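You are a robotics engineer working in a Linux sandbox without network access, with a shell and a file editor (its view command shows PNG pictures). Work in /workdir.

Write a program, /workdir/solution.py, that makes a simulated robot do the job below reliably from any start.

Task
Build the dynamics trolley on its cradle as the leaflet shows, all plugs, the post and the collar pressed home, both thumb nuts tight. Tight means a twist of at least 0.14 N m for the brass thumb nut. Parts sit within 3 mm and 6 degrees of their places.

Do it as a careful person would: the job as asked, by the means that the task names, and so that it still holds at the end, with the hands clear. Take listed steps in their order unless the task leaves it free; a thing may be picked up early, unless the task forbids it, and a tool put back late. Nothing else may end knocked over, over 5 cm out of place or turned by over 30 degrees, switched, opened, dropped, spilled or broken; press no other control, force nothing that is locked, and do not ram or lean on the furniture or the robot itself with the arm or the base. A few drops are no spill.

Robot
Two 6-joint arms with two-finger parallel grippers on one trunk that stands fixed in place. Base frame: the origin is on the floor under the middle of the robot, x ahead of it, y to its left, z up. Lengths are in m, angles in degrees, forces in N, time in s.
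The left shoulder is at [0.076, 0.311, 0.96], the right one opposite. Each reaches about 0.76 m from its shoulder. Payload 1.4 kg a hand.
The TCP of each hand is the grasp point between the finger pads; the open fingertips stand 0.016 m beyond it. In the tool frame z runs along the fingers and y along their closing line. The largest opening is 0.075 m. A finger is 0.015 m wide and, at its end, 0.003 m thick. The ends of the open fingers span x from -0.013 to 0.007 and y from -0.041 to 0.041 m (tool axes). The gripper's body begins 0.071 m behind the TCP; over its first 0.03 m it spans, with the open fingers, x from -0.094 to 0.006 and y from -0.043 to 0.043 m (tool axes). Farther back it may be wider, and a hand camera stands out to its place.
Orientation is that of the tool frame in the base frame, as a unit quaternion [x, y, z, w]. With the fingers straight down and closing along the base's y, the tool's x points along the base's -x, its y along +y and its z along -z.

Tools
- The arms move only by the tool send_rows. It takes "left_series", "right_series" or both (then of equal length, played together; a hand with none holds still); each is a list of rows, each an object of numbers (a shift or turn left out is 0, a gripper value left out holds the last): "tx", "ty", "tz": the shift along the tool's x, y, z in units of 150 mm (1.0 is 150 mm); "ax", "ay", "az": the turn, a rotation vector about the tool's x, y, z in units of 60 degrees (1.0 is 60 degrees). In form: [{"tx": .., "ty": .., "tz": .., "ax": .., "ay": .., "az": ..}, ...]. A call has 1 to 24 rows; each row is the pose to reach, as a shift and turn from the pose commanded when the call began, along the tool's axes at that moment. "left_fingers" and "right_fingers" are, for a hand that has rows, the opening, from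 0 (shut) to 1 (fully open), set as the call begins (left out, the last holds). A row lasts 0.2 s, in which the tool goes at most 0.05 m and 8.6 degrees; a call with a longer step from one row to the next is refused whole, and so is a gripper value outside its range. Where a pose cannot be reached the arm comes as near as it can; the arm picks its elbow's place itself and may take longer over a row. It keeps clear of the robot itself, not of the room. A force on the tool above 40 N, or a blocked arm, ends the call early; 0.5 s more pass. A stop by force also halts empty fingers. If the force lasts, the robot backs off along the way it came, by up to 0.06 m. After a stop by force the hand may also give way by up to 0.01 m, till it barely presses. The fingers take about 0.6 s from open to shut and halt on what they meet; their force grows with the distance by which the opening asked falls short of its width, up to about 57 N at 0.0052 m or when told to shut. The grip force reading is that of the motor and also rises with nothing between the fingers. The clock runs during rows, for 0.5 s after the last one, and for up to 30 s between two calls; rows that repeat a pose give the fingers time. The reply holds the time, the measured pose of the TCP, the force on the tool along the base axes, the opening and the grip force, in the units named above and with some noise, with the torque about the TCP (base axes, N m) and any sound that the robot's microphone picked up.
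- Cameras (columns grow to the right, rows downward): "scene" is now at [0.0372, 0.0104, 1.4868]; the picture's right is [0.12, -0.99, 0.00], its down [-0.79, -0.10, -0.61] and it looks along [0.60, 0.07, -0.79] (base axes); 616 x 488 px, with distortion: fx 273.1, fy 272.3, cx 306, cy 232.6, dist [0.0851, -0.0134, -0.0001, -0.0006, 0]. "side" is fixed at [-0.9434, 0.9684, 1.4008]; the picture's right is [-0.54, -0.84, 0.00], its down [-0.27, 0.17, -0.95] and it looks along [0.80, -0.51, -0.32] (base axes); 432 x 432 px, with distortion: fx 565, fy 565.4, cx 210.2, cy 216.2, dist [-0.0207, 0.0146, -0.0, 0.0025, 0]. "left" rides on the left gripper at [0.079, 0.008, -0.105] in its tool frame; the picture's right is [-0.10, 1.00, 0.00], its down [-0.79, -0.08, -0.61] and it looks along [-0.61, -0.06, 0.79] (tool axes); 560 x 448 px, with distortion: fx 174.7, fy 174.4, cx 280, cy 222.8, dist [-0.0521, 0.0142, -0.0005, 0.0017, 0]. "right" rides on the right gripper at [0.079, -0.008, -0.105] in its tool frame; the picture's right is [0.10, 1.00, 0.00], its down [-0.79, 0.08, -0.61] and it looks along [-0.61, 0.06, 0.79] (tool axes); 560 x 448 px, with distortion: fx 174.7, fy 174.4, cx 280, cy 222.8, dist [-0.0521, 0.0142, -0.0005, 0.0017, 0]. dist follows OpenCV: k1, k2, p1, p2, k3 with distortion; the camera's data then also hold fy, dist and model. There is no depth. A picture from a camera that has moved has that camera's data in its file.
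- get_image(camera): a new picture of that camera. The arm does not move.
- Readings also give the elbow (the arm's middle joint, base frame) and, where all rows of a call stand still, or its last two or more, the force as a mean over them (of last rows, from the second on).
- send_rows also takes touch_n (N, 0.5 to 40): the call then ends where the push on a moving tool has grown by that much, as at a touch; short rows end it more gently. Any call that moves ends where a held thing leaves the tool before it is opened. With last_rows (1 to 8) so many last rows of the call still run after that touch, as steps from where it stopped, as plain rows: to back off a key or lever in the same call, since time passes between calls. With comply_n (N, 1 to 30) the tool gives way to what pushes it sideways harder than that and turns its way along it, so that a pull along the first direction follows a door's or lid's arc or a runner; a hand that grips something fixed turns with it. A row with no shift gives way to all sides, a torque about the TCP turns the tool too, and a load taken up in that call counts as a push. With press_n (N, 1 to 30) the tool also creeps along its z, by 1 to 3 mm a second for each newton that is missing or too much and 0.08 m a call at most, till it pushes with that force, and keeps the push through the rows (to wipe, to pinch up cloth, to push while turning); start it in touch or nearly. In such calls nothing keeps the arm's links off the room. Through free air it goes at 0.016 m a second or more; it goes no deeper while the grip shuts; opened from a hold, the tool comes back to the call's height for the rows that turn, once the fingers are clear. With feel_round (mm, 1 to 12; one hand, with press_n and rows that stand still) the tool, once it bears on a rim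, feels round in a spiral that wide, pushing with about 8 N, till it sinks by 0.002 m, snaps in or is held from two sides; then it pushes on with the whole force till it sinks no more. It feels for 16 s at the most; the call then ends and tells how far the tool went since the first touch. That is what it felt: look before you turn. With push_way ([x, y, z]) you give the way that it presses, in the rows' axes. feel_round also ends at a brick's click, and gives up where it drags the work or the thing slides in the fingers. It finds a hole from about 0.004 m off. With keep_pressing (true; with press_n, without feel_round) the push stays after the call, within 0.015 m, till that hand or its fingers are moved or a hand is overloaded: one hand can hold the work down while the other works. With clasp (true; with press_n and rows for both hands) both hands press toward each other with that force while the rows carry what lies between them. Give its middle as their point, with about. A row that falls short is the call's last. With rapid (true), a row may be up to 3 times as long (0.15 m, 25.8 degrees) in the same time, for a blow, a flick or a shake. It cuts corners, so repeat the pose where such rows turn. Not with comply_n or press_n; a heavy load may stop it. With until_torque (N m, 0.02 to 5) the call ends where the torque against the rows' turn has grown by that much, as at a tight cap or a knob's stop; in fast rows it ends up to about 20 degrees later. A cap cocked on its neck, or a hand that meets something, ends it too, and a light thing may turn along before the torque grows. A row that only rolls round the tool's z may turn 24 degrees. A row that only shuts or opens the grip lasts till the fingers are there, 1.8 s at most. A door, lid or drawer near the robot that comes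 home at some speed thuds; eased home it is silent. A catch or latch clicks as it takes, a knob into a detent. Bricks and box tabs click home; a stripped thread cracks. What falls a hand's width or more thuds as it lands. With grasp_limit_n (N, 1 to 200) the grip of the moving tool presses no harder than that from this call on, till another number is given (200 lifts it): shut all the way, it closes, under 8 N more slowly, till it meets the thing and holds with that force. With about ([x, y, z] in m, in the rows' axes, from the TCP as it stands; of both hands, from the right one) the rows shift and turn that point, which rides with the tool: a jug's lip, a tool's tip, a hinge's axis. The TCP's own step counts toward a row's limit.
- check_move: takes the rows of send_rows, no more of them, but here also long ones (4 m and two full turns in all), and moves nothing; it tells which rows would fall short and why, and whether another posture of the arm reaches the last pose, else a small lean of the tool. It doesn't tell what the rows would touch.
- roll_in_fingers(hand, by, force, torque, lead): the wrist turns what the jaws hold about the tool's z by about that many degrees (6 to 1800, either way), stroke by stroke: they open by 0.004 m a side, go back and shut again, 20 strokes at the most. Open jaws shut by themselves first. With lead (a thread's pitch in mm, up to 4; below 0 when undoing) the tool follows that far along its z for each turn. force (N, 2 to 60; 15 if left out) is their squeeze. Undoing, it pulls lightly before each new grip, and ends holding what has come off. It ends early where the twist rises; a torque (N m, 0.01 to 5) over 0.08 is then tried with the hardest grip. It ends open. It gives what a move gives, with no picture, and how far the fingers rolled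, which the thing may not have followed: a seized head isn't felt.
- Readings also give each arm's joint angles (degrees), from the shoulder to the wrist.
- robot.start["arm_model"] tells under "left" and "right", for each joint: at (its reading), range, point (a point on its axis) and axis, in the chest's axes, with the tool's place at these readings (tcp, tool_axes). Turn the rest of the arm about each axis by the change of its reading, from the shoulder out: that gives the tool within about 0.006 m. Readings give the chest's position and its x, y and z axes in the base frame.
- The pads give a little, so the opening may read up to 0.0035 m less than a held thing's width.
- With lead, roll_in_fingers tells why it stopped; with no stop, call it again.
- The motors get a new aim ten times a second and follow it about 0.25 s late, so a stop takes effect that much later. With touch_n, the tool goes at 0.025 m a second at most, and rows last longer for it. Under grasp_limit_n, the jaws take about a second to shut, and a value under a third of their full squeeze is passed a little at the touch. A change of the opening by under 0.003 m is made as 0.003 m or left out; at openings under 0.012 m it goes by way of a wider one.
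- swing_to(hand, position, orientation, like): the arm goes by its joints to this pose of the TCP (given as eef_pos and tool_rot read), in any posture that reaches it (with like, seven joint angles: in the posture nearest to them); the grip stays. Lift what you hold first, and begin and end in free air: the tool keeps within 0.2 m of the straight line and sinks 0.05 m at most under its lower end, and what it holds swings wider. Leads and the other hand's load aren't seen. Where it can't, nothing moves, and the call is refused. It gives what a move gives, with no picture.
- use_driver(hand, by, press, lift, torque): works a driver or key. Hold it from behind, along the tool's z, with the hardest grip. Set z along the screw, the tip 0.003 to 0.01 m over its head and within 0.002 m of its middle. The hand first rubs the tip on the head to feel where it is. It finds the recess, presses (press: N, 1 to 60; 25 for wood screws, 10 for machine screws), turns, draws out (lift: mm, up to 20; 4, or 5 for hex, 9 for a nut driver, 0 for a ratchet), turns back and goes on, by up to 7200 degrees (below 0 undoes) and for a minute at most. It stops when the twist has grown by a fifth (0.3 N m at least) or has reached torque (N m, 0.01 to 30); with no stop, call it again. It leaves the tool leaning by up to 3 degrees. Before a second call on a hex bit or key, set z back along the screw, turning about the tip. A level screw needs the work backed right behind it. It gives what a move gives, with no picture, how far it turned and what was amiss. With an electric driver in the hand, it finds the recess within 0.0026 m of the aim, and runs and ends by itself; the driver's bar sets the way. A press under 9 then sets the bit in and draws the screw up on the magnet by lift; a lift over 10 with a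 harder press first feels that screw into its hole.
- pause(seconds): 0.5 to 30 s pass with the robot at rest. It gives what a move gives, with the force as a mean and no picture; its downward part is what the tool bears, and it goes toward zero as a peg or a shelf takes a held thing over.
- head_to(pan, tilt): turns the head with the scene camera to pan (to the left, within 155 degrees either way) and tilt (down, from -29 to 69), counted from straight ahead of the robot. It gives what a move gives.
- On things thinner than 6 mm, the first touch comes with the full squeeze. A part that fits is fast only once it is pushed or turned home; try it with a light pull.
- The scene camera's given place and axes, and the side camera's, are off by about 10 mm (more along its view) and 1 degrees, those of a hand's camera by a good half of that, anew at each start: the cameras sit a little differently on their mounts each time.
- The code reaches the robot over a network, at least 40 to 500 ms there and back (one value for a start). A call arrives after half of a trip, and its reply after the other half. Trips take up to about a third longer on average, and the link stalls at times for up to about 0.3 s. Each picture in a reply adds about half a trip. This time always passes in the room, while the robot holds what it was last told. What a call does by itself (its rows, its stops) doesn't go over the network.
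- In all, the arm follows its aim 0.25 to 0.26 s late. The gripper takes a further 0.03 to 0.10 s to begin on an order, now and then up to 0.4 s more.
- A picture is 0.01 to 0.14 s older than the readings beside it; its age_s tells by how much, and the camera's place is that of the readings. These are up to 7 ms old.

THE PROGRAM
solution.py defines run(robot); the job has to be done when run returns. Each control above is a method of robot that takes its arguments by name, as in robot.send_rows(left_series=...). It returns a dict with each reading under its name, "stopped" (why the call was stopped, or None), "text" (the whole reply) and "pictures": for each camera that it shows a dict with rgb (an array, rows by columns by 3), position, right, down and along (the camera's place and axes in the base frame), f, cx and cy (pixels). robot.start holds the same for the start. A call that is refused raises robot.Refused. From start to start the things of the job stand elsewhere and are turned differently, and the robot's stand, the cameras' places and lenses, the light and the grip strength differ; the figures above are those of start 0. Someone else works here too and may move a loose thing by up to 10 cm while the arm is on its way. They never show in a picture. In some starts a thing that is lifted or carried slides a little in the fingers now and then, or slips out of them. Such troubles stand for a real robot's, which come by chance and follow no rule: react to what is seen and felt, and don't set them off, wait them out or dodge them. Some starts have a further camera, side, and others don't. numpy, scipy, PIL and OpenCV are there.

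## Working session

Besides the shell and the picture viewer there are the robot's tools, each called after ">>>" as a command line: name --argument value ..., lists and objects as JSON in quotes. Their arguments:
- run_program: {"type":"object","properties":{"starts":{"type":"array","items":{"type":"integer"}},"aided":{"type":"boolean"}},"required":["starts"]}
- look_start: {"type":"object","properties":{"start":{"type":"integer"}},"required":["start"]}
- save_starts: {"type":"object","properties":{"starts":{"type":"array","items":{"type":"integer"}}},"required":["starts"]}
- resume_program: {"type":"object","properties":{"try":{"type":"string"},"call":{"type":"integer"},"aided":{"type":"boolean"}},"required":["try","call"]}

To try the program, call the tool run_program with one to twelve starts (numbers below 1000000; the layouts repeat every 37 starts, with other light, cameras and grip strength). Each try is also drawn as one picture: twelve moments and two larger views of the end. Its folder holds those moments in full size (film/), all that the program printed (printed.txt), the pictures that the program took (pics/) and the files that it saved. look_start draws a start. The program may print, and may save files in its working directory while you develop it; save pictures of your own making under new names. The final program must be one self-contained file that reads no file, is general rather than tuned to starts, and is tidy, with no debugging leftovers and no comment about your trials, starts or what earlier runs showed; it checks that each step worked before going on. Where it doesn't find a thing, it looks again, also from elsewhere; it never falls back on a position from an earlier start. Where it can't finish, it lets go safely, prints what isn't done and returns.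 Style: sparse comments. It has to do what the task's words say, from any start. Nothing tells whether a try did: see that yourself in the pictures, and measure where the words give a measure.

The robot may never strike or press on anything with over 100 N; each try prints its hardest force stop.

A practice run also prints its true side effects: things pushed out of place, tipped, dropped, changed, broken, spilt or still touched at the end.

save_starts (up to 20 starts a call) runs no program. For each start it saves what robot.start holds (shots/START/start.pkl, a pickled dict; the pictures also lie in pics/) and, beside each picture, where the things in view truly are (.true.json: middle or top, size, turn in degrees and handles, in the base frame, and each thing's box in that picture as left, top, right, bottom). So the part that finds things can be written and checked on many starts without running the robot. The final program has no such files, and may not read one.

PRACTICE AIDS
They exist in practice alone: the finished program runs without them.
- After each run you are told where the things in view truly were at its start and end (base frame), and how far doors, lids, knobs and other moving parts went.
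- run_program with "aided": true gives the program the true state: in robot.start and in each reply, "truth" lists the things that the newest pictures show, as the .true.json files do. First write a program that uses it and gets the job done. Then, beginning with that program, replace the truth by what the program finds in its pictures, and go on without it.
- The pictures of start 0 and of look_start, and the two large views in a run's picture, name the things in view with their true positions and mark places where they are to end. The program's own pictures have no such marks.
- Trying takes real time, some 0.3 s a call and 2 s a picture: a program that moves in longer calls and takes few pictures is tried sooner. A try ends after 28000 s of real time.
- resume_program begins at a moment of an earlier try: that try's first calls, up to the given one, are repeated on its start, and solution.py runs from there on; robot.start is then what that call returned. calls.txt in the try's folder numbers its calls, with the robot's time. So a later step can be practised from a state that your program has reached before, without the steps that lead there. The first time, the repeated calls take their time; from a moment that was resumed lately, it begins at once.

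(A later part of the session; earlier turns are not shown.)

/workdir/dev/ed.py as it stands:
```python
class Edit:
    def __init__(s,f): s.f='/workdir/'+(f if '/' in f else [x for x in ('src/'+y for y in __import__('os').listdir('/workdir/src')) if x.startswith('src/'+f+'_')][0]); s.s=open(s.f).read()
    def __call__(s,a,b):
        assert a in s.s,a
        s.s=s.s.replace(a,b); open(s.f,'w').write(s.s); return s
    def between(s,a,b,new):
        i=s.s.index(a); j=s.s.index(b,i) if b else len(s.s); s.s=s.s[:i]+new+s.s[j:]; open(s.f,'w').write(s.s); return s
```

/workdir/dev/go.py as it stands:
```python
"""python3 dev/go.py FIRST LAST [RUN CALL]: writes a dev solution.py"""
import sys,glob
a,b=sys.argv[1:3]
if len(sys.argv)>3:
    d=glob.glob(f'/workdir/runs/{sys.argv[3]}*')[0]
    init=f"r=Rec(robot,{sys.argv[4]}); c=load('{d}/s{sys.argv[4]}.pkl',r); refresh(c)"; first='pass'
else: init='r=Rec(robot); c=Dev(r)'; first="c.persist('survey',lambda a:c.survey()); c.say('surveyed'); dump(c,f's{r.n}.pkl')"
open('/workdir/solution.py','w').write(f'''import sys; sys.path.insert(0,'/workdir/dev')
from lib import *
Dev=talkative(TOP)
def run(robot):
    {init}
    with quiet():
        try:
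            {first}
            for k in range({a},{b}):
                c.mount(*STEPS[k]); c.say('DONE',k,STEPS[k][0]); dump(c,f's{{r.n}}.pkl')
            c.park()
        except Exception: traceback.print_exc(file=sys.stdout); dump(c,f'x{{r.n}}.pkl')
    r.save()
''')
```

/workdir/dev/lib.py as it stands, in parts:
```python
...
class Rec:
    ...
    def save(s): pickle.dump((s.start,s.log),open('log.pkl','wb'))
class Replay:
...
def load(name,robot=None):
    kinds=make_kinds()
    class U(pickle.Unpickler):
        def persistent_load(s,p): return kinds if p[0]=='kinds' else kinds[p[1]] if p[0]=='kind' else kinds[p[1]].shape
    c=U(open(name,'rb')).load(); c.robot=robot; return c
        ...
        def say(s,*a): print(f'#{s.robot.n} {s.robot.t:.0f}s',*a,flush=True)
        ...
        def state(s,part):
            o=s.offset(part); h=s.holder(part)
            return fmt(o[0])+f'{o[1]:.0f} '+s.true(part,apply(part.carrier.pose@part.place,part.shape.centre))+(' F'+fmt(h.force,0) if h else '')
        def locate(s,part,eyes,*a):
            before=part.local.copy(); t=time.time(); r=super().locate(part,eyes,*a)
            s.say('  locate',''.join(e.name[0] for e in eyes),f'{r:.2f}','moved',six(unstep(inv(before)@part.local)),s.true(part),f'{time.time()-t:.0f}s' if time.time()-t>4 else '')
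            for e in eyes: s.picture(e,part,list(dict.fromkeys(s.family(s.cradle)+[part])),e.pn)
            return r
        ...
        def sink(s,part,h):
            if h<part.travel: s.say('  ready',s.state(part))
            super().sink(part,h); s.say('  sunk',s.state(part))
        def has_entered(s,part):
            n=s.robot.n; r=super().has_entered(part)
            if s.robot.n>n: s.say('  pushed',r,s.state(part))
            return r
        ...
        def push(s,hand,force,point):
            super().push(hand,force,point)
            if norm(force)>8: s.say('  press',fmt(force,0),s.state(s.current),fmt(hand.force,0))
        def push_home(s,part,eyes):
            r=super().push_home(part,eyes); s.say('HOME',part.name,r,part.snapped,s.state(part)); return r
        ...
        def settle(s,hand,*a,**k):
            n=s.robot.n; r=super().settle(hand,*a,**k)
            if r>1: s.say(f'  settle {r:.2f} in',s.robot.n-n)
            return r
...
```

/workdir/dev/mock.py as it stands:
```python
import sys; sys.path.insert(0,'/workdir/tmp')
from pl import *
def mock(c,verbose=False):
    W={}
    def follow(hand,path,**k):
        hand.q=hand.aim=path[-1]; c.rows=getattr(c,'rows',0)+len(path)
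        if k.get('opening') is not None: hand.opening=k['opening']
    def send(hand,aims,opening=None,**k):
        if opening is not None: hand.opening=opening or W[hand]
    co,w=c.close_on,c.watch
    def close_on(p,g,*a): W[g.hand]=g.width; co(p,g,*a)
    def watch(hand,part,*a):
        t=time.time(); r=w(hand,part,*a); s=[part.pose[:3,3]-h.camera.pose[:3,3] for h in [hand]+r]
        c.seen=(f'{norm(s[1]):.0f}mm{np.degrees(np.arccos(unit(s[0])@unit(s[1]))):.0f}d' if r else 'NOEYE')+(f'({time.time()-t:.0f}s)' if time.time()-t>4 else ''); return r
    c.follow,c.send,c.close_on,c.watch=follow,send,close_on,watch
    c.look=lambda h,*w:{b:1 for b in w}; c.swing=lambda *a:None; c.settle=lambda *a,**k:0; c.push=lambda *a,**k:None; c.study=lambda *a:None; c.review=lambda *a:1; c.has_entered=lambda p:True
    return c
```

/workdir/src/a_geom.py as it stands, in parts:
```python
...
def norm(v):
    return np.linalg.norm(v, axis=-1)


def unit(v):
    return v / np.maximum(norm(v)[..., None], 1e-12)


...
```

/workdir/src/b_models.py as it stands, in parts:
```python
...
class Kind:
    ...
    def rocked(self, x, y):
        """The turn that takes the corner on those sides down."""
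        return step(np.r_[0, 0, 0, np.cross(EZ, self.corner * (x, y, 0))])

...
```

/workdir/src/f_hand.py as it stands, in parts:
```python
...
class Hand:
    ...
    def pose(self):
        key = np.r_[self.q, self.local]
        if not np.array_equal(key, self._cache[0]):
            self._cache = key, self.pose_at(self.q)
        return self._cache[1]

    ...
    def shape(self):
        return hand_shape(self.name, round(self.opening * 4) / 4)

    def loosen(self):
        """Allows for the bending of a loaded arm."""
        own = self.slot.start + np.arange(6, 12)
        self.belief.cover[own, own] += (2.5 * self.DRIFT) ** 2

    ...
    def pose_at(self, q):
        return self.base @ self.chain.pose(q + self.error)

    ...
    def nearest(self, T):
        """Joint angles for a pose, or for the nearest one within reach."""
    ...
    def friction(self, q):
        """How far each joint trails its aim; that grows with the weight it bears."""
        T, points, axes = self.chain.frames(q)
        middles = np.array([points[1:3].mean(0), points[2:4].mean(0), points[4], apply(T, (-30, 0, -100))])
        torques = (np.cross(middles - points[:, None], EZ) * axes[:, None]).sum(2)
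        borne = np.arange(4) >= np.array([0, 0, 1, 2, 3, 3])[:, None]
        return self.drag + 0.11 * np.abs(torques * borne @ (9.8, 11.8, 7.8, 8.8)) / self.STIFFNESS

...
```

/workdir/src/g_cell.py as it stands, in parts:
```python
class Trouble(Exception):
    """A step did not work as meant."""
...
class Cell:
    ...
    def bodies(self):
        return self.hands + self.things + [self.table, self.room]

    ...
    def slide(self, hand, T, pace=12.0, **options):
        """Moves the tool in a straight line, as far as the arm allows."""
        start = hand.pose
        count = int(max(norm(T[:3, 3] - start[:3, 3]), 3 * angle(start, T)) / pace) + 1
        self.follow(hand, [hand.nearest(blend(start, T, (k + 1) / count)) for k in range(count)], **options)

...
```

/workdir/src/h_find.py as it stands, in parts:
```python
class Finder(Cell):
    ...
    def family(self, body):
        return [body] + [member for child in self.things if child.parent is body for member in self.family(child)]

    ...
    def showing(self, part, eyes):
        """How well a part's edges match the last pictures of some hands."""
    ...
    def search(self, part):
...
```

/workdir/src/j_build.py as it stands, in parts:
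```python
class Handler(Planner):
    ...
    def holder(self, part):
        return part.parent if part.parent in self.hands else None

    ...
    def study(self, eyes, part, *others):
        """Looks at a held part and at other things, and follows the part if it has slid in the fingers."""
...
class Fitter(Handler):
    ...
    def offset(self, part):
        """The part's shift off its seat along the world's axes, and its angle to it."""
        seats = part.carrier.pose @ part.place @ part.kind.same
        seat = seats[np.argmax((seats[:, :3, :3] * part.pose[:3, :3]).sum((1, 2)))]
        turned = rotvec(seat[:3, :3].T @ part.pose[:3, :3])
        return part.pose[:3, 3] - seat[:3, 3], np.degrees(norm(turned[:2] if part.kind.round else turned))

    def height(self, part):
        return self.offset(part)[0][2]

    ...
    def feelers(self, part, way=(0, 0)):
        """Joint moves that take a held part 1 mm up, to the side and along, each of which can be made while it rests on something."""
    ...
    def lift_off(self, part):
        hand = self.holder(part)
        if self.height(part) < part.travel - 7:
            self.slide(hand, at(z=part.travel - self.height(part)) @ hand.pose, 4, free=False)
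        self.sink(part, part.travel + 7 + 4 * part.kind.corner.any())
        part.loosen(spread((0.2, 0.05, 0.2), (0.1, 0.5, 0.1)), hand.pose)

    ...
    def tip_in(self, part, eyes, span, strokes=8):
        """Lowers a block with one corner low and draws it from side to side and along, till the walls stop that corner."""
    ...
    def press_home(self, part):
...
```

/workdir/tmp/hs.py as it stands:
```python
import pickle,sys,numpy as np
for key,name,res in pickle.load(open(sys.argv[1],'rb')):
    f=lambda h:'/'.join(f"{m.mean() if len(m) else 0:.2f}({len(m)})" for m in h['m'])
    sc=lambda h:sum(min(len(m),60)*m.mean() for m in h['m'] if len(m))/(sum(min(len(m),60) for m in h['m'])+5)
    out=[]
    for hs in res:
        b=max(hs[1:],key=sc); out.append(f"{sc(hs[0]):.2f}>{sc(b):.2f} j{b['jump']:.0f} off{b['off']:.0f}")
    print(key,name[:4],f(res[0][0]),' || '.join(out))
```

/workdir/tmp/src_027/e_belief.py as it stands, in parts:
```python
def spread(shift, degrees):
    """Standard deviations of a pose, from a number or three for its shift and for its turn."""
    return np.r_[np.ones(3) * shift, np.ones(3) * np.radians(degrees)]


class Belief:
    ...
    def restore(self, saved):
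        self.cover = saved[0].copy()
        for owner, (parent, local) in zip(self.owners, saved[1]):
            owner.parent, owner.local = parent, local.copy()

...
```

```bash
cd /workdir/tmp && python3 hs.py hy1.pkl | cut -c1-170
```

```text
0_0296 tow  0.42(73)/0.55(48) 0.46>0.48 j2 off2 || 0.48>0.53 j2 off5 || 0.47>0.49 j2 off2
0_0313 tow  0.72(63)/0.60(170) 0.64>0.65 j1 off1 || 0.46>0.65 j6 off1 || 0.64>0.65 j4 off1
0_1093 post 0.54(49)/0.59(89) 0.54>0.56 j2 off0 || 0.47>0.56 j6 off0 || 0.54>0.52 j5 off0
1_0367 tow  0.56(79)/0.54(132) 0.53>0.54 j1 off0 || 0.41>0.54 j6 off0 || 0.54>0.54 j4 off0
21_0439 tow  0.56(55)/0.32(138) 0.42>0.57 j17 off15 || 0.34>0.57 j16 off15 || 0.50>0.49 j4 off2
21_1526 post 0.52(41)/0.38(47) 0.42>0.44 j1 off2 || 0.37>0.38 j6 off2 || 0.35>0.37 j12 off13
23_0314 tow  0.72(106)/0.42(131) 0.55>0.54 j2 off0 || 0.53>0.55 j6 off0 || 0.44>0.55 j5 off0
26_0314 tow  0.70(92)/0.42(164) 0.54>0.54 j1 off0 || 0.42>0.54 j7 off0 || 0.54>0.54 j4 off0
2_0319 tow  0.47(72)/0.36(40) 0.41>0.54 j7 off6 || 0.57>0.57 j2 off7 || 0.38>0.51 j12 off8
2_0342 tow  0.67(51)/0.61(184) 0.61>0.61 j1 off0 || 0.59>0.60 j5 off0 || 0.61>0.61 j5 off0
30_0513 tow  0.71(49)/0.84(58) 0.75>0.76 j1 off1 || 0.74>0.75 j4 off2 || 0.73>0.78 j5 off1
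30_0526 tow  0.77(74)/0.84(54) 0.77>0.77 j1 off0 || 0.75>0.77 j8 off1 || 0.74>0.76 j2 off1
33_0454 tow  0.57(59)/0.51(116) 0.52>0.51 j1 off0 || 0.48>0.50 j6 off0 || 0.36>0.52 j5 off1
33_1048 post 0.37(48)/0.31(83) 0.32>0.46 j3 off7 || 0.17>0.47 j4 off7 || 0.33>0.37 j6 off5
6_0392 tow  0.74(70)/0.57(68) 0.63>0.64 j3 off3 || 0.57>0.64 j4 off2 || 0.62>0.64 j4 off0
6_0407 tow  0.66(53)/0.63(49) 0.61>0.63 j4 off2 || 0.45>0.60 j8 off0 || 0.60>0.63 j1 off2
6_0413 tow  0.50(56)/0.51(168) 0.48>0.50 j1 off0 || 0.50>0.51 j6 off0 || 0.47>0.51 j5 off0
9_0293 tow  0.55(65)/0.50(126) 0.51>0.49 j2 off0 || 0.50>0.53 j5 off0 || 0.43>0.52 j6 off0
9_0302 tow  0.56(47)/0.71(44) 0.60>0.62 j1 off0 || 0.59>0.63 j6 off0 || 0.62>0.63 j3 off1
9_0317 tow  0.62(43)/0.79(44) 0.67>0.64 j2 off1 || 0.63>0.64 j4 off3 || 0.64>0.64 j1 off3
9_0335 tow  -0.11(17)/0.50(33) 0.27>0.58 j12 off12 || 0.16>0.57 j15 off10 || 0.49>0.56 j7 off10
9_0367 tow  0.72(36)/0.30(121) 0.43>0.55 j3 off3 || 0.43>0.56 j8 off3 || 0.47>0.57 j3 off3
9_0406 tow  0.41(46)/0.60(92) 0.50>0.51 j0 off0 || 0.53>0.51 j6 off0 || 0.51>0.50 j4 off0
9_1060 post 0.59(47)/0.75(69) 0.65>0.66 j1 off0 || 0.52>0.66 j6 off0 || 0.65>0.66 j5 off0
```

```bash
cd /workdir/tmp && cat > hs2.py <<'E'
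import pickle,sys,numpy as np
for key,name,res in pickle.load(open(sys.argv[1],'rb')):
    sc=lambda h:sum(min(len(m),60)*m.mean() for m in h['m'] if len(m))/(sum(min(len(m),60) for m in h['m'])+5)
    print(key,name[:4],' || '.join(' '.join(f"{sc(h):.2f}j{h['jump']:.0f}o{h['off']:.0f}" for h in hs) for hs in res))
E
python3 hs2.py hy1.pkl | cut -c1-220
```

```text
0_0296 tow  0.46j1o0 0.48j2o2 0.47j3o2 0.41j17o18 0.44j1o1 || 0.48j2o6 0.48j5o2 0.53j2o5 0.45j13o15 0.40j12o15 || 0.47j1o3 0.49j2o2 0.46j4o2 0.40j18o17 0.43j5o1
0_0313 tow  0.64j0o0 0.64j0o0 0.64j0o0 0.65j1o1 0.64j0o0 || 0.46j2o5 0.64j7o0 0.65j6o0 0.65j6o1 0.64j7o0 || 0.64j4o0 0.64j4o0 0.64j4o0 0.65j4o1 0.64j4o0
0_1093 post 0.54j2o0 0.54j2o0 0.56j2o0 0.56j1o0 0.54j2o0 || 0.47j4o3 0.54j6o0 0.53j6o0 0.35j3o8 0.56j6o0 || 0.54j4o0 0.52j5o0 0.34j4o4 0.34j12o8 0.05j9o7
1_0367 tow  0.53j1o0 0.53j1o0 0.53j1o0 0.54j1o0 0.53j1o0 || 0.41j2o7 0.54j6o0 0.54j6o0 0.54j6o0 0.53j6o0 || 0.54j4o0 0.53j4o0 0.53j4o0 0.54j4o0 0.53j4o0
21_0439 tow  0.42j2o0 0.42j2o0 0.50j1o2 0.57j17o15 0.49j1o2 || 0.34j1o6 0.41j5o1 0.48j6o2 0.57j16o15 0.49j7o2 || 0.50j4o3 0.43j6o0 0.49j4o2 0.44j6o0 0.49j4o2
21_1526 post 0.42j1o0 0.35j4o3 0.44j1o2 0.37j4o5 0.03j14o15 || 0.37j6o2 0.38j6o2 0.09j12o16 0.38j10o3 0.05j10o14 || 0.35j2o3 0.36j2o3 0.36j4o5 0.33j2o3 0.37j12o13
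23_0314 tow  0.55j2o0 0.53j3o2 0.54j2o1 0.54j2o0 0.53j2o1 || 0.53j4o2 0.54j6o0 0.45j6o2 0.55j6o0 0.45j6o2 || 0.44j4o4 0.54j5o0 0.54j5o1 0.55j5o0 0.45j4o2
26_0314 tow  0.54j1o0 0.54j1o0 0.54j1o0 0.54j1o0 0.54j1o0 || 0.42j2o5 0.53j6o0 0.54j7o0 0.54j7o0 0.54j7o0 || 0.54j4o1 0.53j4o0 0.54j4o0 0.54j4o0 0.54j4o0
2_0319 tow  0.41j2o0 0.39j4o3 0.50j6o6 0.39j5o4 0.54j7o6 || 0.57j2o6 0.56j3o7 0.50j3o7 0.57j2o7 0.52j4o9 || 0.38j1o3 0.41j5o1 0.39j5o0 0.51j12o8 0.51j12o7
2_0342 tow  0.61j1o0 0.61j1o0 0.60j1o0 0.60j1o0 0.60j1o0 || 0.59j5o0 0.60j5o0 0.60j5o0 0.60j5o0 0.60j5o0 || 0.61j5o0 0.61j5o0 0.60j5o0 0.60j5o0 0.60j5o0
30_0513 tow  0.75j0o0 0.75j1o1 0.76j1o1 0.74j2o2 0.74j2o2 || 0.74j2o5 0.74j3o4 0.75j3o4 0.75j4o2 0.74j4o2 || 0.73j2o3 0.75j4o1 0.76j4o1 0.78j5o1 0.74j5o1
30_0526 tow  0.77j1o0 0.75j1o1 0.77j1o0 0.76j2o1 0.76j2o1 || 0.75j3o4 0.76j5o2 0.76j7o0 0.76j8o1 0.77j8o1 || 0.74j1o2 0.75j2o1 0.76j2o1 0.76j2o2 0.76j2o1
33_0454 tow  0.52j1o0 0.49j2o1 0.50j1o0 0.49j1o1 0.51j1o0 || 0.48j5o1 0.48j5o1 0.50j6o0 0.48j5o1 0.50j6o0 || 0.36j1o4 0.51j5o0 0.47j5o0 0.52j5o1 0.50j5o0
33_1048 post 0.32j4o0 0.45j3o7 0.35j4o5 0.46j3o7 0.36j2o6 || 0.17j1o11 0.45j4o7 0.36j5o6 0.47j4o7 0.36j5o6 || 0.33j1o0 0.32j1o0 0.35j5o5 0.29j5o5 0.37j6o5
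6_0392 tow  0.63j0o0 0.63j1o1 0.64j3o3 0.64j1o1 0.52j2o2 || 0.57j2o5 0.64j4o2 0.59j3o4 0.62j5o1 0.57j3o3 || 0.62j2o3 0.64j4o0 0.64j4o0 0.60j7o3 0.50j6o2
6_0407 tow  0.61j2o0 0.58j3o2 0.60j3o2 0.63j4o2 0.60j4o2 || 0.45j3o5 0.60j8o0 0.57j9o1 0.51j18o18 0.59j10o2 || 0.60j1o3 0.59j1o2 0.59j1o2 0.63j1o2 0.59j1o2
6_0413 tow  0.48j1o0 0.49j1o0 0.50j2o0 0.35j18o19 0.50j1o0 || 0.50j5o0 0.27j5o4 0.50j5o0 0.36j15o16 0.51j6o0 || 0.47j5o0 0.48j5o0 0.51j5o0 0.33j12o12 0.50j6o0
9_0293 tow  0.51j2o0 0.49j2o0 0.48j1o0 0.40j24o24 0.49j1o0 || 0.50j4o1 0.53j5o0 0.48j5o0 0.41j22o22 0.48j6o0 || 0.43j4o1 0.50j5o0 0.50j5o0 0.52j6o0 0.49j5o0
9_0302 tow  0.60j0o0 0.61j1o0 0.62j1o0 0.61j1o1 0.61j1o1 || 0.59j0o7 0.59j4o3 0.59j4o3 0.63j6o0 0.63j6o0 || 0.62j1o4 0.62j2o2 0.60j1o3 0.62j3o1 0.63j3o1
9_0317 tow  0.67j0o0 0.64j2o1 0.37j1o1 0.64j2o1 0.64j3o3 || 0.63j2o6 0.64j4o3 0.42j4o6 0.50j3o4 0.38j9o3 || 0.64j1o3 0.61j2o5 0.64j1o3 0.63j2o2 0.61j2o2
9_0335 tow  0.27j0o0 0.53j9o9 0.52j9o9 0.58j12o12 0.57j12o12 || 0.16j0o6 0.17j1o6 0.51j10o7 0.53j16o11 0.57j15o10 || 0.49j1o5 0.56j7o10 0.52j1o3 0.52j9o12 0.49j8o11
9_0367 tow  0.43j0o0 0.55j2o2 0.55j2o2 0.46j15o15 0.55j3o3 || 0.43j4o3 0.50j6o2 0.56j7o2 0.46j15o16 0.56j8o3 || 0.47j3o1 0.54j4o2 0.55j3o2 0.55j4o2 0.57j3o3
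9_0406 tow  0.50j1o0 0.29j14o14 0.51j0o0 0.27j15o14 0.49j0o0 || 0.53j6o0 0.34j9o15 0.50j6o0 0.27j12o16 0.51j6o0 || 0.51j5o0 0.33j8o4 0.49j5o0 0.29j18o14 0.50j4o0
9_1060 post 0.65j1o0 0.64j1o0 0.66j1o0 0.65j1o0 0.66j1o0 || 0.52j5o2 0.49j5o2 0.66j6o0 0.65j6o0 0.66j6o0 || 0.65j4o0 0.66j5o0 0.66j5o0 0.28j20o16 0.66j5o0
```

```bash
cd /workdir && cat > tmp/e1.py <<'E'
from ed import Edit
Edit('a')('''def skew(v):''','''def bell(x):
    return np.exp(-0.5 * x * x)


def skew(v):''')
e=Edit('h')
e.between("    def locate(self","    def find_fixtures",'''    def locate(self, part, eyes, guesses, frame=None, trust=1):
        """Fits a part to those pictures from one guess after another, till it shows well.

        A guess is a place and its doubt; trust is put in the first one."""
        before, best = self.belief.save(), (-np.inf, None, None)
        for n, (local, doubt) in enumerate(guesses):
            for order in itertools.permutations(eyes) if n else [eyes]:
                self.belief.restore(before)
                part.local = local
                part.loosen(doubt, frame)
                for eye in order:
                    self.belief.fit(eye.picture, eye.camera, self.bodies(), [part])
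                score, jump = self.showing(part, eyes), norm((part.local - local)[:3] @ np.r_[part.shape.centre, 1])
                merit = score - 0.01 * jump - 0.03 * max(jump - 9, 0)
                merit -= 0.16 * trust / len(eyes) + 0.15 * (n > 2) if n else 0.01 * jump
                if merit > best[0]:
                    best = merit, score, self.belief.save()
            if best[0] > (0.63 if n < 2 else 0.2) and (n or trust):
                break
        self.belief.restore(best[2])
        return best[1]

''')
e=Edit('j')
e("def study(self, eyes, part, *others):","def study(self, eyes, part, *others, trust=1):")
e("self.locate(part, eyes, guesses, hand.pose) < 0.15","self.locate(part, eyes, guesses, hand.pose, trust) < 0.15")
e.between("        # The seat is felt for sideways","    def feelers",'''        self.study(eyes, part, *self.family(self.cradle))
        for _ in (self.tip_in if part.kind.corner.any() else self.peck)(part, eyes):
            if self.has_entered(part):
                if part.kind.pressed:
                    return self.press_home(part)
                if self.lower_home(part):
                    return eyes
            self.lift_off(part)
        raise Trouble(f'the {part.name} does not go in')

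''')
e.between("    def lower(self","    def has_dropped",'''    def hovering(self, part, askew):
        """The tool's pose from which the shoulder alone lowers a part to its seat, or askew to it."""
        hand, up = self.holder(part), self.feelers(part)[0][0]
        touching = at(z=part.travel) @ part.carrier.pose @ part.place @ askew @ inv(part.local)
        return hand.pose_at(hand.nearest(touching) + (6 + 2 * part.kind.corner.any()) * up)

    def line_up(self, part, eyes, trust, askew=np.eye(4)):
        self.slide(self.holder(part), self.hovering(part, askew), 5, free=False)
        self.study(eyes, part, *self.family(self.cradle), trust=trust)

    def lower(self, part, askew=np.eye(4)):
        hand, tool = self.holder(part), self.hovering(part, askew)
        if norm((tool - hand.pose)[:3, 3]) > 4:
            self.slide(hand, tool, 5, free=False)
        self.settle(hand, tool, (tool @ part.local)[:3, 3], spread((0.55, 0.55, 1.8), 1.0), 6)
        self.sink(part, part.travel - 4.5)

    def peck(self, part, eyes):
        """Lowers a part at one place after another, the likeliest first, sweeps it sideways there and yields."""
        hand = self.holder(part)
        outward = unit((part.pose[:3, 3] - hand.chain.points[0]) * (1, 1, 0))
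        axes = np.array([outward, np.cross(EZ, outward)])
        places = np.stack(np.mgrid[-9:9.1:0.25, -9:9.1:0.25], -1)
        # The part may have slid along the pads unseen.
        closing = axes @ unit(hand.pose[:3, 1] * (1, 1, 0))
        odds = fresh = bell(norm(places) / 1.5) + 0.06 * bell(places @ closing / 1.3) * bell(norm(places) / 4.5)

        def swept(place):
            radial, sideways = np.moveaxis(places - place, -1, 0)
            return 0.9 * bell(radial / part.kind.play) * bell((sideways / 3) ** 3)

        seen = part.local
        for k in range(12):
            if k % 4 == 0:
                self.line_up(part, eyes, k == 0)
                odds, seen = fresh if norm((part.local - seen)[:3, 3]) > 2 else odds, part.local
            best = places.reshape(-1, 2)[cv2.filter2D(odds, -1, swept(0), borderType=cv2.BORDER_CONSTANT).argmax()]
            part.local = at(*-best @ axes @ hand.pose[:3, :3]) @ seen
            self.lower(part)
            odds = odds * (1 - swept(best + (outward @ self.offset(part)[0], 0)))
            self.sweep(part)
            yield
            part.local = seen

''')
e.between("    def tip_in(self","    def gauge",'''    def tip_in(self, part, eyes):
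        """Lowers a block with one corner low, draws it along till the walls stop that corner and yields, time after time."""
        seat, along = part.carrier.pose @ part.place, self.feelers(part)[1][1]
        ahead = np.copysign(1, along @ seat[:2, :2])
        askew = at(*-2.2 * ahead) @ part.kind.rocked(*ahead)
        for k in range(8):
            self.line_up(part, eyes, k < 2, askew)
            self.lower(part, askew)
            self.zigzag(part, along, 6.5 + k // 2)
            yield

    def zigzag(self, part, along, span, strokes=8):
        hand, (moves, ways) = self.holder(part), self.feelers(part, along)
        start, drag, lag = ways[1] @ self.offset(part)[0][:2], 3.0, 0.0
        for k in range(1, strokes + 1):
            if self.height(part) < part.travel - 4.5:
                break
            way = (-1) ** k
            goal = np.array([2.8 * way, start + span * k / strokes])
            gap = goal - ways @ self.offset(part)[0][:2]
            change = np.array([-5, gap[0] + way * drag, max(gap[1] + lag, 0)]) @ moves
            self.send(hand, [hand.q + hand.bias + change + np.sign(change) * hand.friction(hand.q)] * 2)
            gap = goal - ways @ self.offset(part)[0][:2]
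            drag, lag = np.clip(drag + 0.6 * way * gap[0], 0, 12), np.clip(lag + 0.6 * gap[1], -2, 8)

''')
e=Edit('b')
e("    falls: the height over its seat from which it slides home by itself.","    falls: the height over its seat from which it slides home by itself. play: how far off its seat it still goes in.")
e("def __init__(self, solids, holds, turns, pressed=False, weight=0.15, flips=False, shows=0.25, corner=(0, 0), poke=0, falls=2):",
  "def __init__(self, solids, holds, turns, pressed=False, play=0.65, weight=0.15, flips=False, shows=0.25, corner=(0, 0), poke=0, falls=2):")
e("self.holds, self.pressed, self.weight, self.falls = holds, pressed, weight, falls","self.holds, self.pressed, self.play, self.weight, self.falls = holds, pressed, play, weight, falls")
e("(at(11, 0, 7), (8.8, 8.6, 7), 'y')], 2, True)","(at(11, 0, 7), (8.8, 8.6, 7), 'y')], 2, True, 1.1)")
e("+ plug, block, 1, True)","+ plug, block, 1, True, 1.1)")
e("(9.6, 13.8, 7.5), 'xy')], 2, True)","(9.6, 13.8, 7.5), 'xy')], 2, True, 1.1)")

e=Edit('dev/lib.py')
e.between("        def has_entered(s,part):","        def push(s,hand",'''        def has_entered(s,part):
            r=super().has_entered(part); s.say('ENTER',part.name,r,s.state(part),'lean',round(np.degrees(np.arccos(np.clip(-s.holder(part).pose[2,2],-1,1))))); return r
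        def sweep(s,part,*a):
            n=s.robot.n; super().sweep(part,*a)
            if s.robot.n>n: s.say('  swept',s.robot.n-n,s.state(part))
        def zigzag(s,part,*a):
            n=s.robot.n; super().zigzag(part,*a); s.say('  zigzag',s.robot.n-n,s.state(part))
        def gauge(s,part):
            r=super().gauge(part); s.say('  gauge',f'{r:.1f}',s.state(part)); return r
        def lower_home(s,part):
            r=super().lower_home(part); s.say('HOME',part.name,r,s.state(part)); return r
''')
e.between("        def push_home(s","        def review",'''        def press_home(s,part):
            r=super().press_home(part); s.say('HOME',part.name,part.snapped,s.state(part)); return r
''')
Edit('dev/mock.py')("c.study=lambda *a:None; c.review=lambda *a:1; c.has_entered=lambda p:True","c.study=lambda *a,**k:None; c.review=lambda *a:1; c.has_entered=lambda p:True; c.sweep=c.zigzag=lambda *a:None; c.gauge=lambda p:0")
E
PYTHONPATH=dev python3 tmp/e1.py && cat tmp/all.py tmp/cdm.py tmp/ent.py
```

```text
import sys; sys.path.insert(0,'/workdir/dev')
from mock import *
for s in map(int,sys.argv[2:]):
    c=mock(world(s,int(sys.argv[1]),Builder)); out=[]; t=time.time(); pl=c.plan
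    def plan(part,*a):
        r=pl(part,*a); c.d=desc(c,part,part.carrier.pose@part.place,r[1]); return r
    c.plan=plan
    for k in range(17):
        c.seen=''; p=assign(c,k); name=p.name; p.turned=0
        try:
            c.current=p; e=c.bring(p,0)
            if p.kind.pressed: p.local=at(z=3)@p.place; c.poke(p,0)
            seat_it(p); [c.travel(x,x.home) for x in e[1:]]; out.append(f'{name[:4]}:{c.d} {c.seen}')
            if name=='nut':
                h,g=c.strokes(p,p.carrier.pose@c.nut_place(p,np.inf)); out[-1]+=f' {h.name[0]}{len(g)}@{np.degrees(np.arccos(-g[0,2,2])):.0f}'
                c.approach(p,Grip(h,g[0],25)); c.slide(h,p.pose@g[0]); c.follow(h,c.arc(h,p,g,15)); c.let_go(h); p.local=c.nut_place(p,np.inf)
        except Trouble as e:
            out.append(f'{name[:4]}:{c.d} !!{e}@'+'<'.join(f.name+str(f.lineno) for f in traceback.extract_tb(e.__traceback__)[2:4]))
            seat_it(p)
            for h in c.hands: h.held=None; h.q=h.home
    print(s,c.cradle.pose[:2,3].round(-1).astype(int),' | '.join(out),round(time.time()-t),flush=True)
import sys; sys.path.insert(0,'/workdir/dev')
from mock import *
for s in map(int,sys.argv[1:]):
    c=mock(world(s,0,Builder)); t=time.time(); pl=c.plan; c.ds=[]
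    for k in range(16): seat_it(assign(c,k))
    p=assign(c,16); c.current=p
    def plan(part,*a):
        r=pl(part,*a); c.ds.append(desc(c,part,part.carrier.pose@part.place,r[1])); return r
    c.plan=plan
    gr=c.grasp
    def grasp(part,g,*a): c.ds.append(f'grasp w{g.width:.1f} pitch{np.degrees(np.arcsin(abs(g.pose[2,1]))):.0f}'); gr(part,g,*a)
    c.grasp=grasp
    sh=c.shut
    def shut(h,part,w,sq): h.opening=w; h.width=w
    c.shut=shut
    try:
        c.lean(p); c.ds.append(f'lean{np.degrees(rotvec(p.place)[0]):.1f}'); c.bring(p,0); res='ok '+c.seen
    except Trouble as e: res=f'!!{e}@'+'<'.join(f.name+str(f.lineno) for f in traceback.extract_tb(e.__traceback__)[1:5])
    print(s,c.cradle.pose[:2,3].round(-1).astype(int),c.ds,res,round(time.time()-t),flush=True)
import sys,re,glob,collections
S=collections.defaultdict(list)
for f in sorted(sum((glob.glob(f'/workdir/runs/{r}_*/log.txt') for r in sys.argv[1:]),[])):
    cur=''; last=None
    for l in open(f):
        if ' ready ' in l: cur=''; 
        if ' pushed True' in l: cur+='P'
        if ' felt True' in l: cur+='F'
        if ' felt False' in l: cur+='f'
        m=re.search(r'ENTER (.*?) \(.*\) (True|False) lean (\d+)',l)
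        if m:
            name=m[1]; key=f.split('/')[3].split('start')[1]
            if last!=name: S[name].append(key+':'); last=name
            S[name][-1]+=(cur or 'S') if m[2]=='True' else '-'
        if 'HOME' in l and ' False False' in l: S[last][-1]+='!'
        if 'POKE' in l: S[last][-1]+='k'
        if 'DONE' in l: last=None
for k,v in S.items(): print(k,' '.join(v))
```

```bash
cd /workdir && cat > tmp/ent.py <<'E'
import sys,re,glob,collections
S=collections.defaultdict(list)
for f in sorted(sum((glob.glob(f'/workdir/runs/{r}_*/log.txt') for r in sys.argv[1:]),[])):
    last=None; key=f.split('/')[3].split('start')[1]; sw=False
    for l in open(f):
        if ' ready ' in l: sw=False
        if ' swept ' in l: sw=True
        m=re.search(r'ENTER (.*?) (True|False) ',l)
        if m:
            name=m[1]
            if last!=name: S[name].append(key+':'); last=name
            S[name][-1]+=('W' if sw else 'S') if m[2]=='True' else '-'
        if last and 'HOME' in l and ' False ' in l: S[last][-1]+='!'
        if last and 'POKE' in l: S[last][-1]+='k'
        if last and 'TROUBLE' in l: S[last][-1]+='T'
        if 'DONE' in l: last=None
for k,v in S.items(): print(k,' '.join(v))
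E
cd tmp && export OMP_NUM_THREADS=1 && (timeout 550 python3 all.py 0 7 2 > o1.txt 2>&1 & timeout 550 python3 all.py 0 5 30 > o2.txt 2>&1; wait; cat o1.txt o2.txt)
```

```text
7 [440  50] whee:5L10 145mm105d | whee:0L0 177mm101d | ball:10Lx10 181mm70d | keep:0LxRy0 216mm98d | keep:50RzLy20 172mm104d | tow :40Ry40 120mm120d | buff:0Ry0 208mm97d | deck:0Ly0 260mm93d | nut:30R30 127mm110d l11@0 | nut:0R0 149mm96d r11@10 | post:20R20 150mm69d | bras:20R20 113mm115d | bras:20R20 113mm113d | red :20R20 151mm86d | clip:40Ry40 119mm117d | coll:20R20 118mm104d | card:40Ry40 127mm101d 59
2 [590  50] whee:10L50 119mm100d | whee:5L10 184mm65d(5s) | ball:40Lx40 153mm57d | keep:50Lx50 151mm70d | keep:30Lx30 184mm61d | tow :20RxLxRxLx20 146mm64d | buff:30Rx30 171mm52d | deck:50Lx50 190mm74d | nut:30L30 131mm50d l8@40 | nut:40R40 127mm63d r7@50 | post:50R50 127mm94d | bras:50L50 136mm68d | bras:50R50 113mm80d | red :50R50 136mm83d | clip:50RxLx60 148mm50d | coll:50R50 126mm97d | card:0RyLyRyLy70 !!the right fingers missed the card@draw96<shut41 58
5 [ 540 -100] whee:60R0 177mm88d | whee:0L30 151mm102d | ball:50Lx50 153mm46d | keep:40Rx40 183mm69d | keep:50Lx40 177mm70d | tow :30Rx30 126mm69d | buff:0Ry0 170mm96d | deck:40Lx40 222mm71d | nut:20R20 127mm99d r9@40 | nut:10R10 131mm90d r11@20 | post:20R20 131mm70d | bras:20R20 113mm90d | bras:20R20 113mm63d | red :20R20 126mm110d | clip:30Rx30 127mm76d | coll:20R20 126mm91d | card:22RyLy60 126mm92d 65
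30 [590 100] whee:30L45 119mm101d | whee:5L5 190mm70d | ball:30Lx30 185mm60d | keep:40Lx40 151mm55d | keep:10LzRzLx20 177mm56d | tow :20RxLxRxLx20 173mm56d | buff:40Rx40 143mm74d | deck:40Lx40 190mm67d | nut:30L30 131mm53d l9@40 | nut:40L40 131mm90d l8@50 | post:50R50 124mm71d | bras:40L40 136mm57d | bras:50R50 113mm76d | red :50R50 115mm75d | clip:50RxLx60 148mm52d | coll:50R50 133mm98d | card:10Ry10 !!the right fingers missed the card@draw96<shut41 48
```

```bash
cd /workdir/tmp && export OMP_NUM_THREADS=1 && (timeout 550 python3 cdm.py 2 9 11 14 15 > o1.txt 2>&1 & timeout 550 python3 cdm.py 16 21 30 33 35 > o2.txt 2>&1; wait; cat o1.txt o2.txt); cd /workdir && python3 dev/go.py 0 17 && cat solution.py
```

```text
2 [590  50] ['lean1.5', 'NONE', '0RyLyRyLy70', 'grasp w4.1 pitch15', '15RyLyRyLy70'] ok 157mm96d 7
9 [590   0] ['lean0.0', 'NONE', '0RyLyRy70', 'grasp w4.9 pitch20', '20RyLyRy70'] ok 129mm96d 4
11 [590  50] ['lean1.5', 'NONE', '0RyLyRyLy70', 'grasp w4.9 pitch20', '20RyLyRyLy70'] ok 157mm96d 5
14 [590  50] ['lean1.5', 'NONE', '10RyLyRyLy70', 'grasp w5.7 pitch25', '27RyLyRyLy70'] ok 157mm96d 4
15 [590 -50] ['lean0.0', 'NONE', '0RyLy70', 'grasp w4.9 pitch20', '20RyLy70'] ok 156mm87d 3
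16 [590   0] ['lean0.0', 'NONE', '0RyLyRy70', 'grasp w5.7 pitch25', '25RyLyRy70'] ok 129mm96d 5
21 [590 -50] ['lean0.0', 'NONE', '10RyLyRy70', 'grasp w5.7 pitch25', '27RyLyRy70'] ok 129mm100d 5
30 [590 100] ['lean4.5', 'NONE', '10RyLyRyLy40', 'grasp w4.9 pitch20', '22RyLyRyLy40'] ok 158mm84d 9
33 [590 -50] ['lean0.0', 'NONE', '0RyLy70', 'grasp w4.9 pitch20', '20RyLy70'] ok 156mm87d 3
35 [590   0] ['lean0.0', 'NONE', '10RyLy60', 'grasp w4.1 pitch15', '18RyLy60'] ok 156mm88d 2
import sys; sys.path.insert(0,'/workdir/dev')
from lib import *
Dev=talkative(TOP)
def run(robot):
    r=Rec(robot); c=Dev(r)
    with quiet():
        try:
            c.persist('survey',lambda a:c.survey()); c.say('surveyed'); dump(c,f's{r.n}.pkl')
            for k in range(0,17):
                c.mount(*STEPS[k]); c.say('DONE',k,STEPS[k][0]); dump(c,f's{r.n}.pkl')
            c.park()
        except Exception: traceback.print_exc(file=sys.stdout); dump(c,f'x{r.n}.pkl')
    r.save()
```

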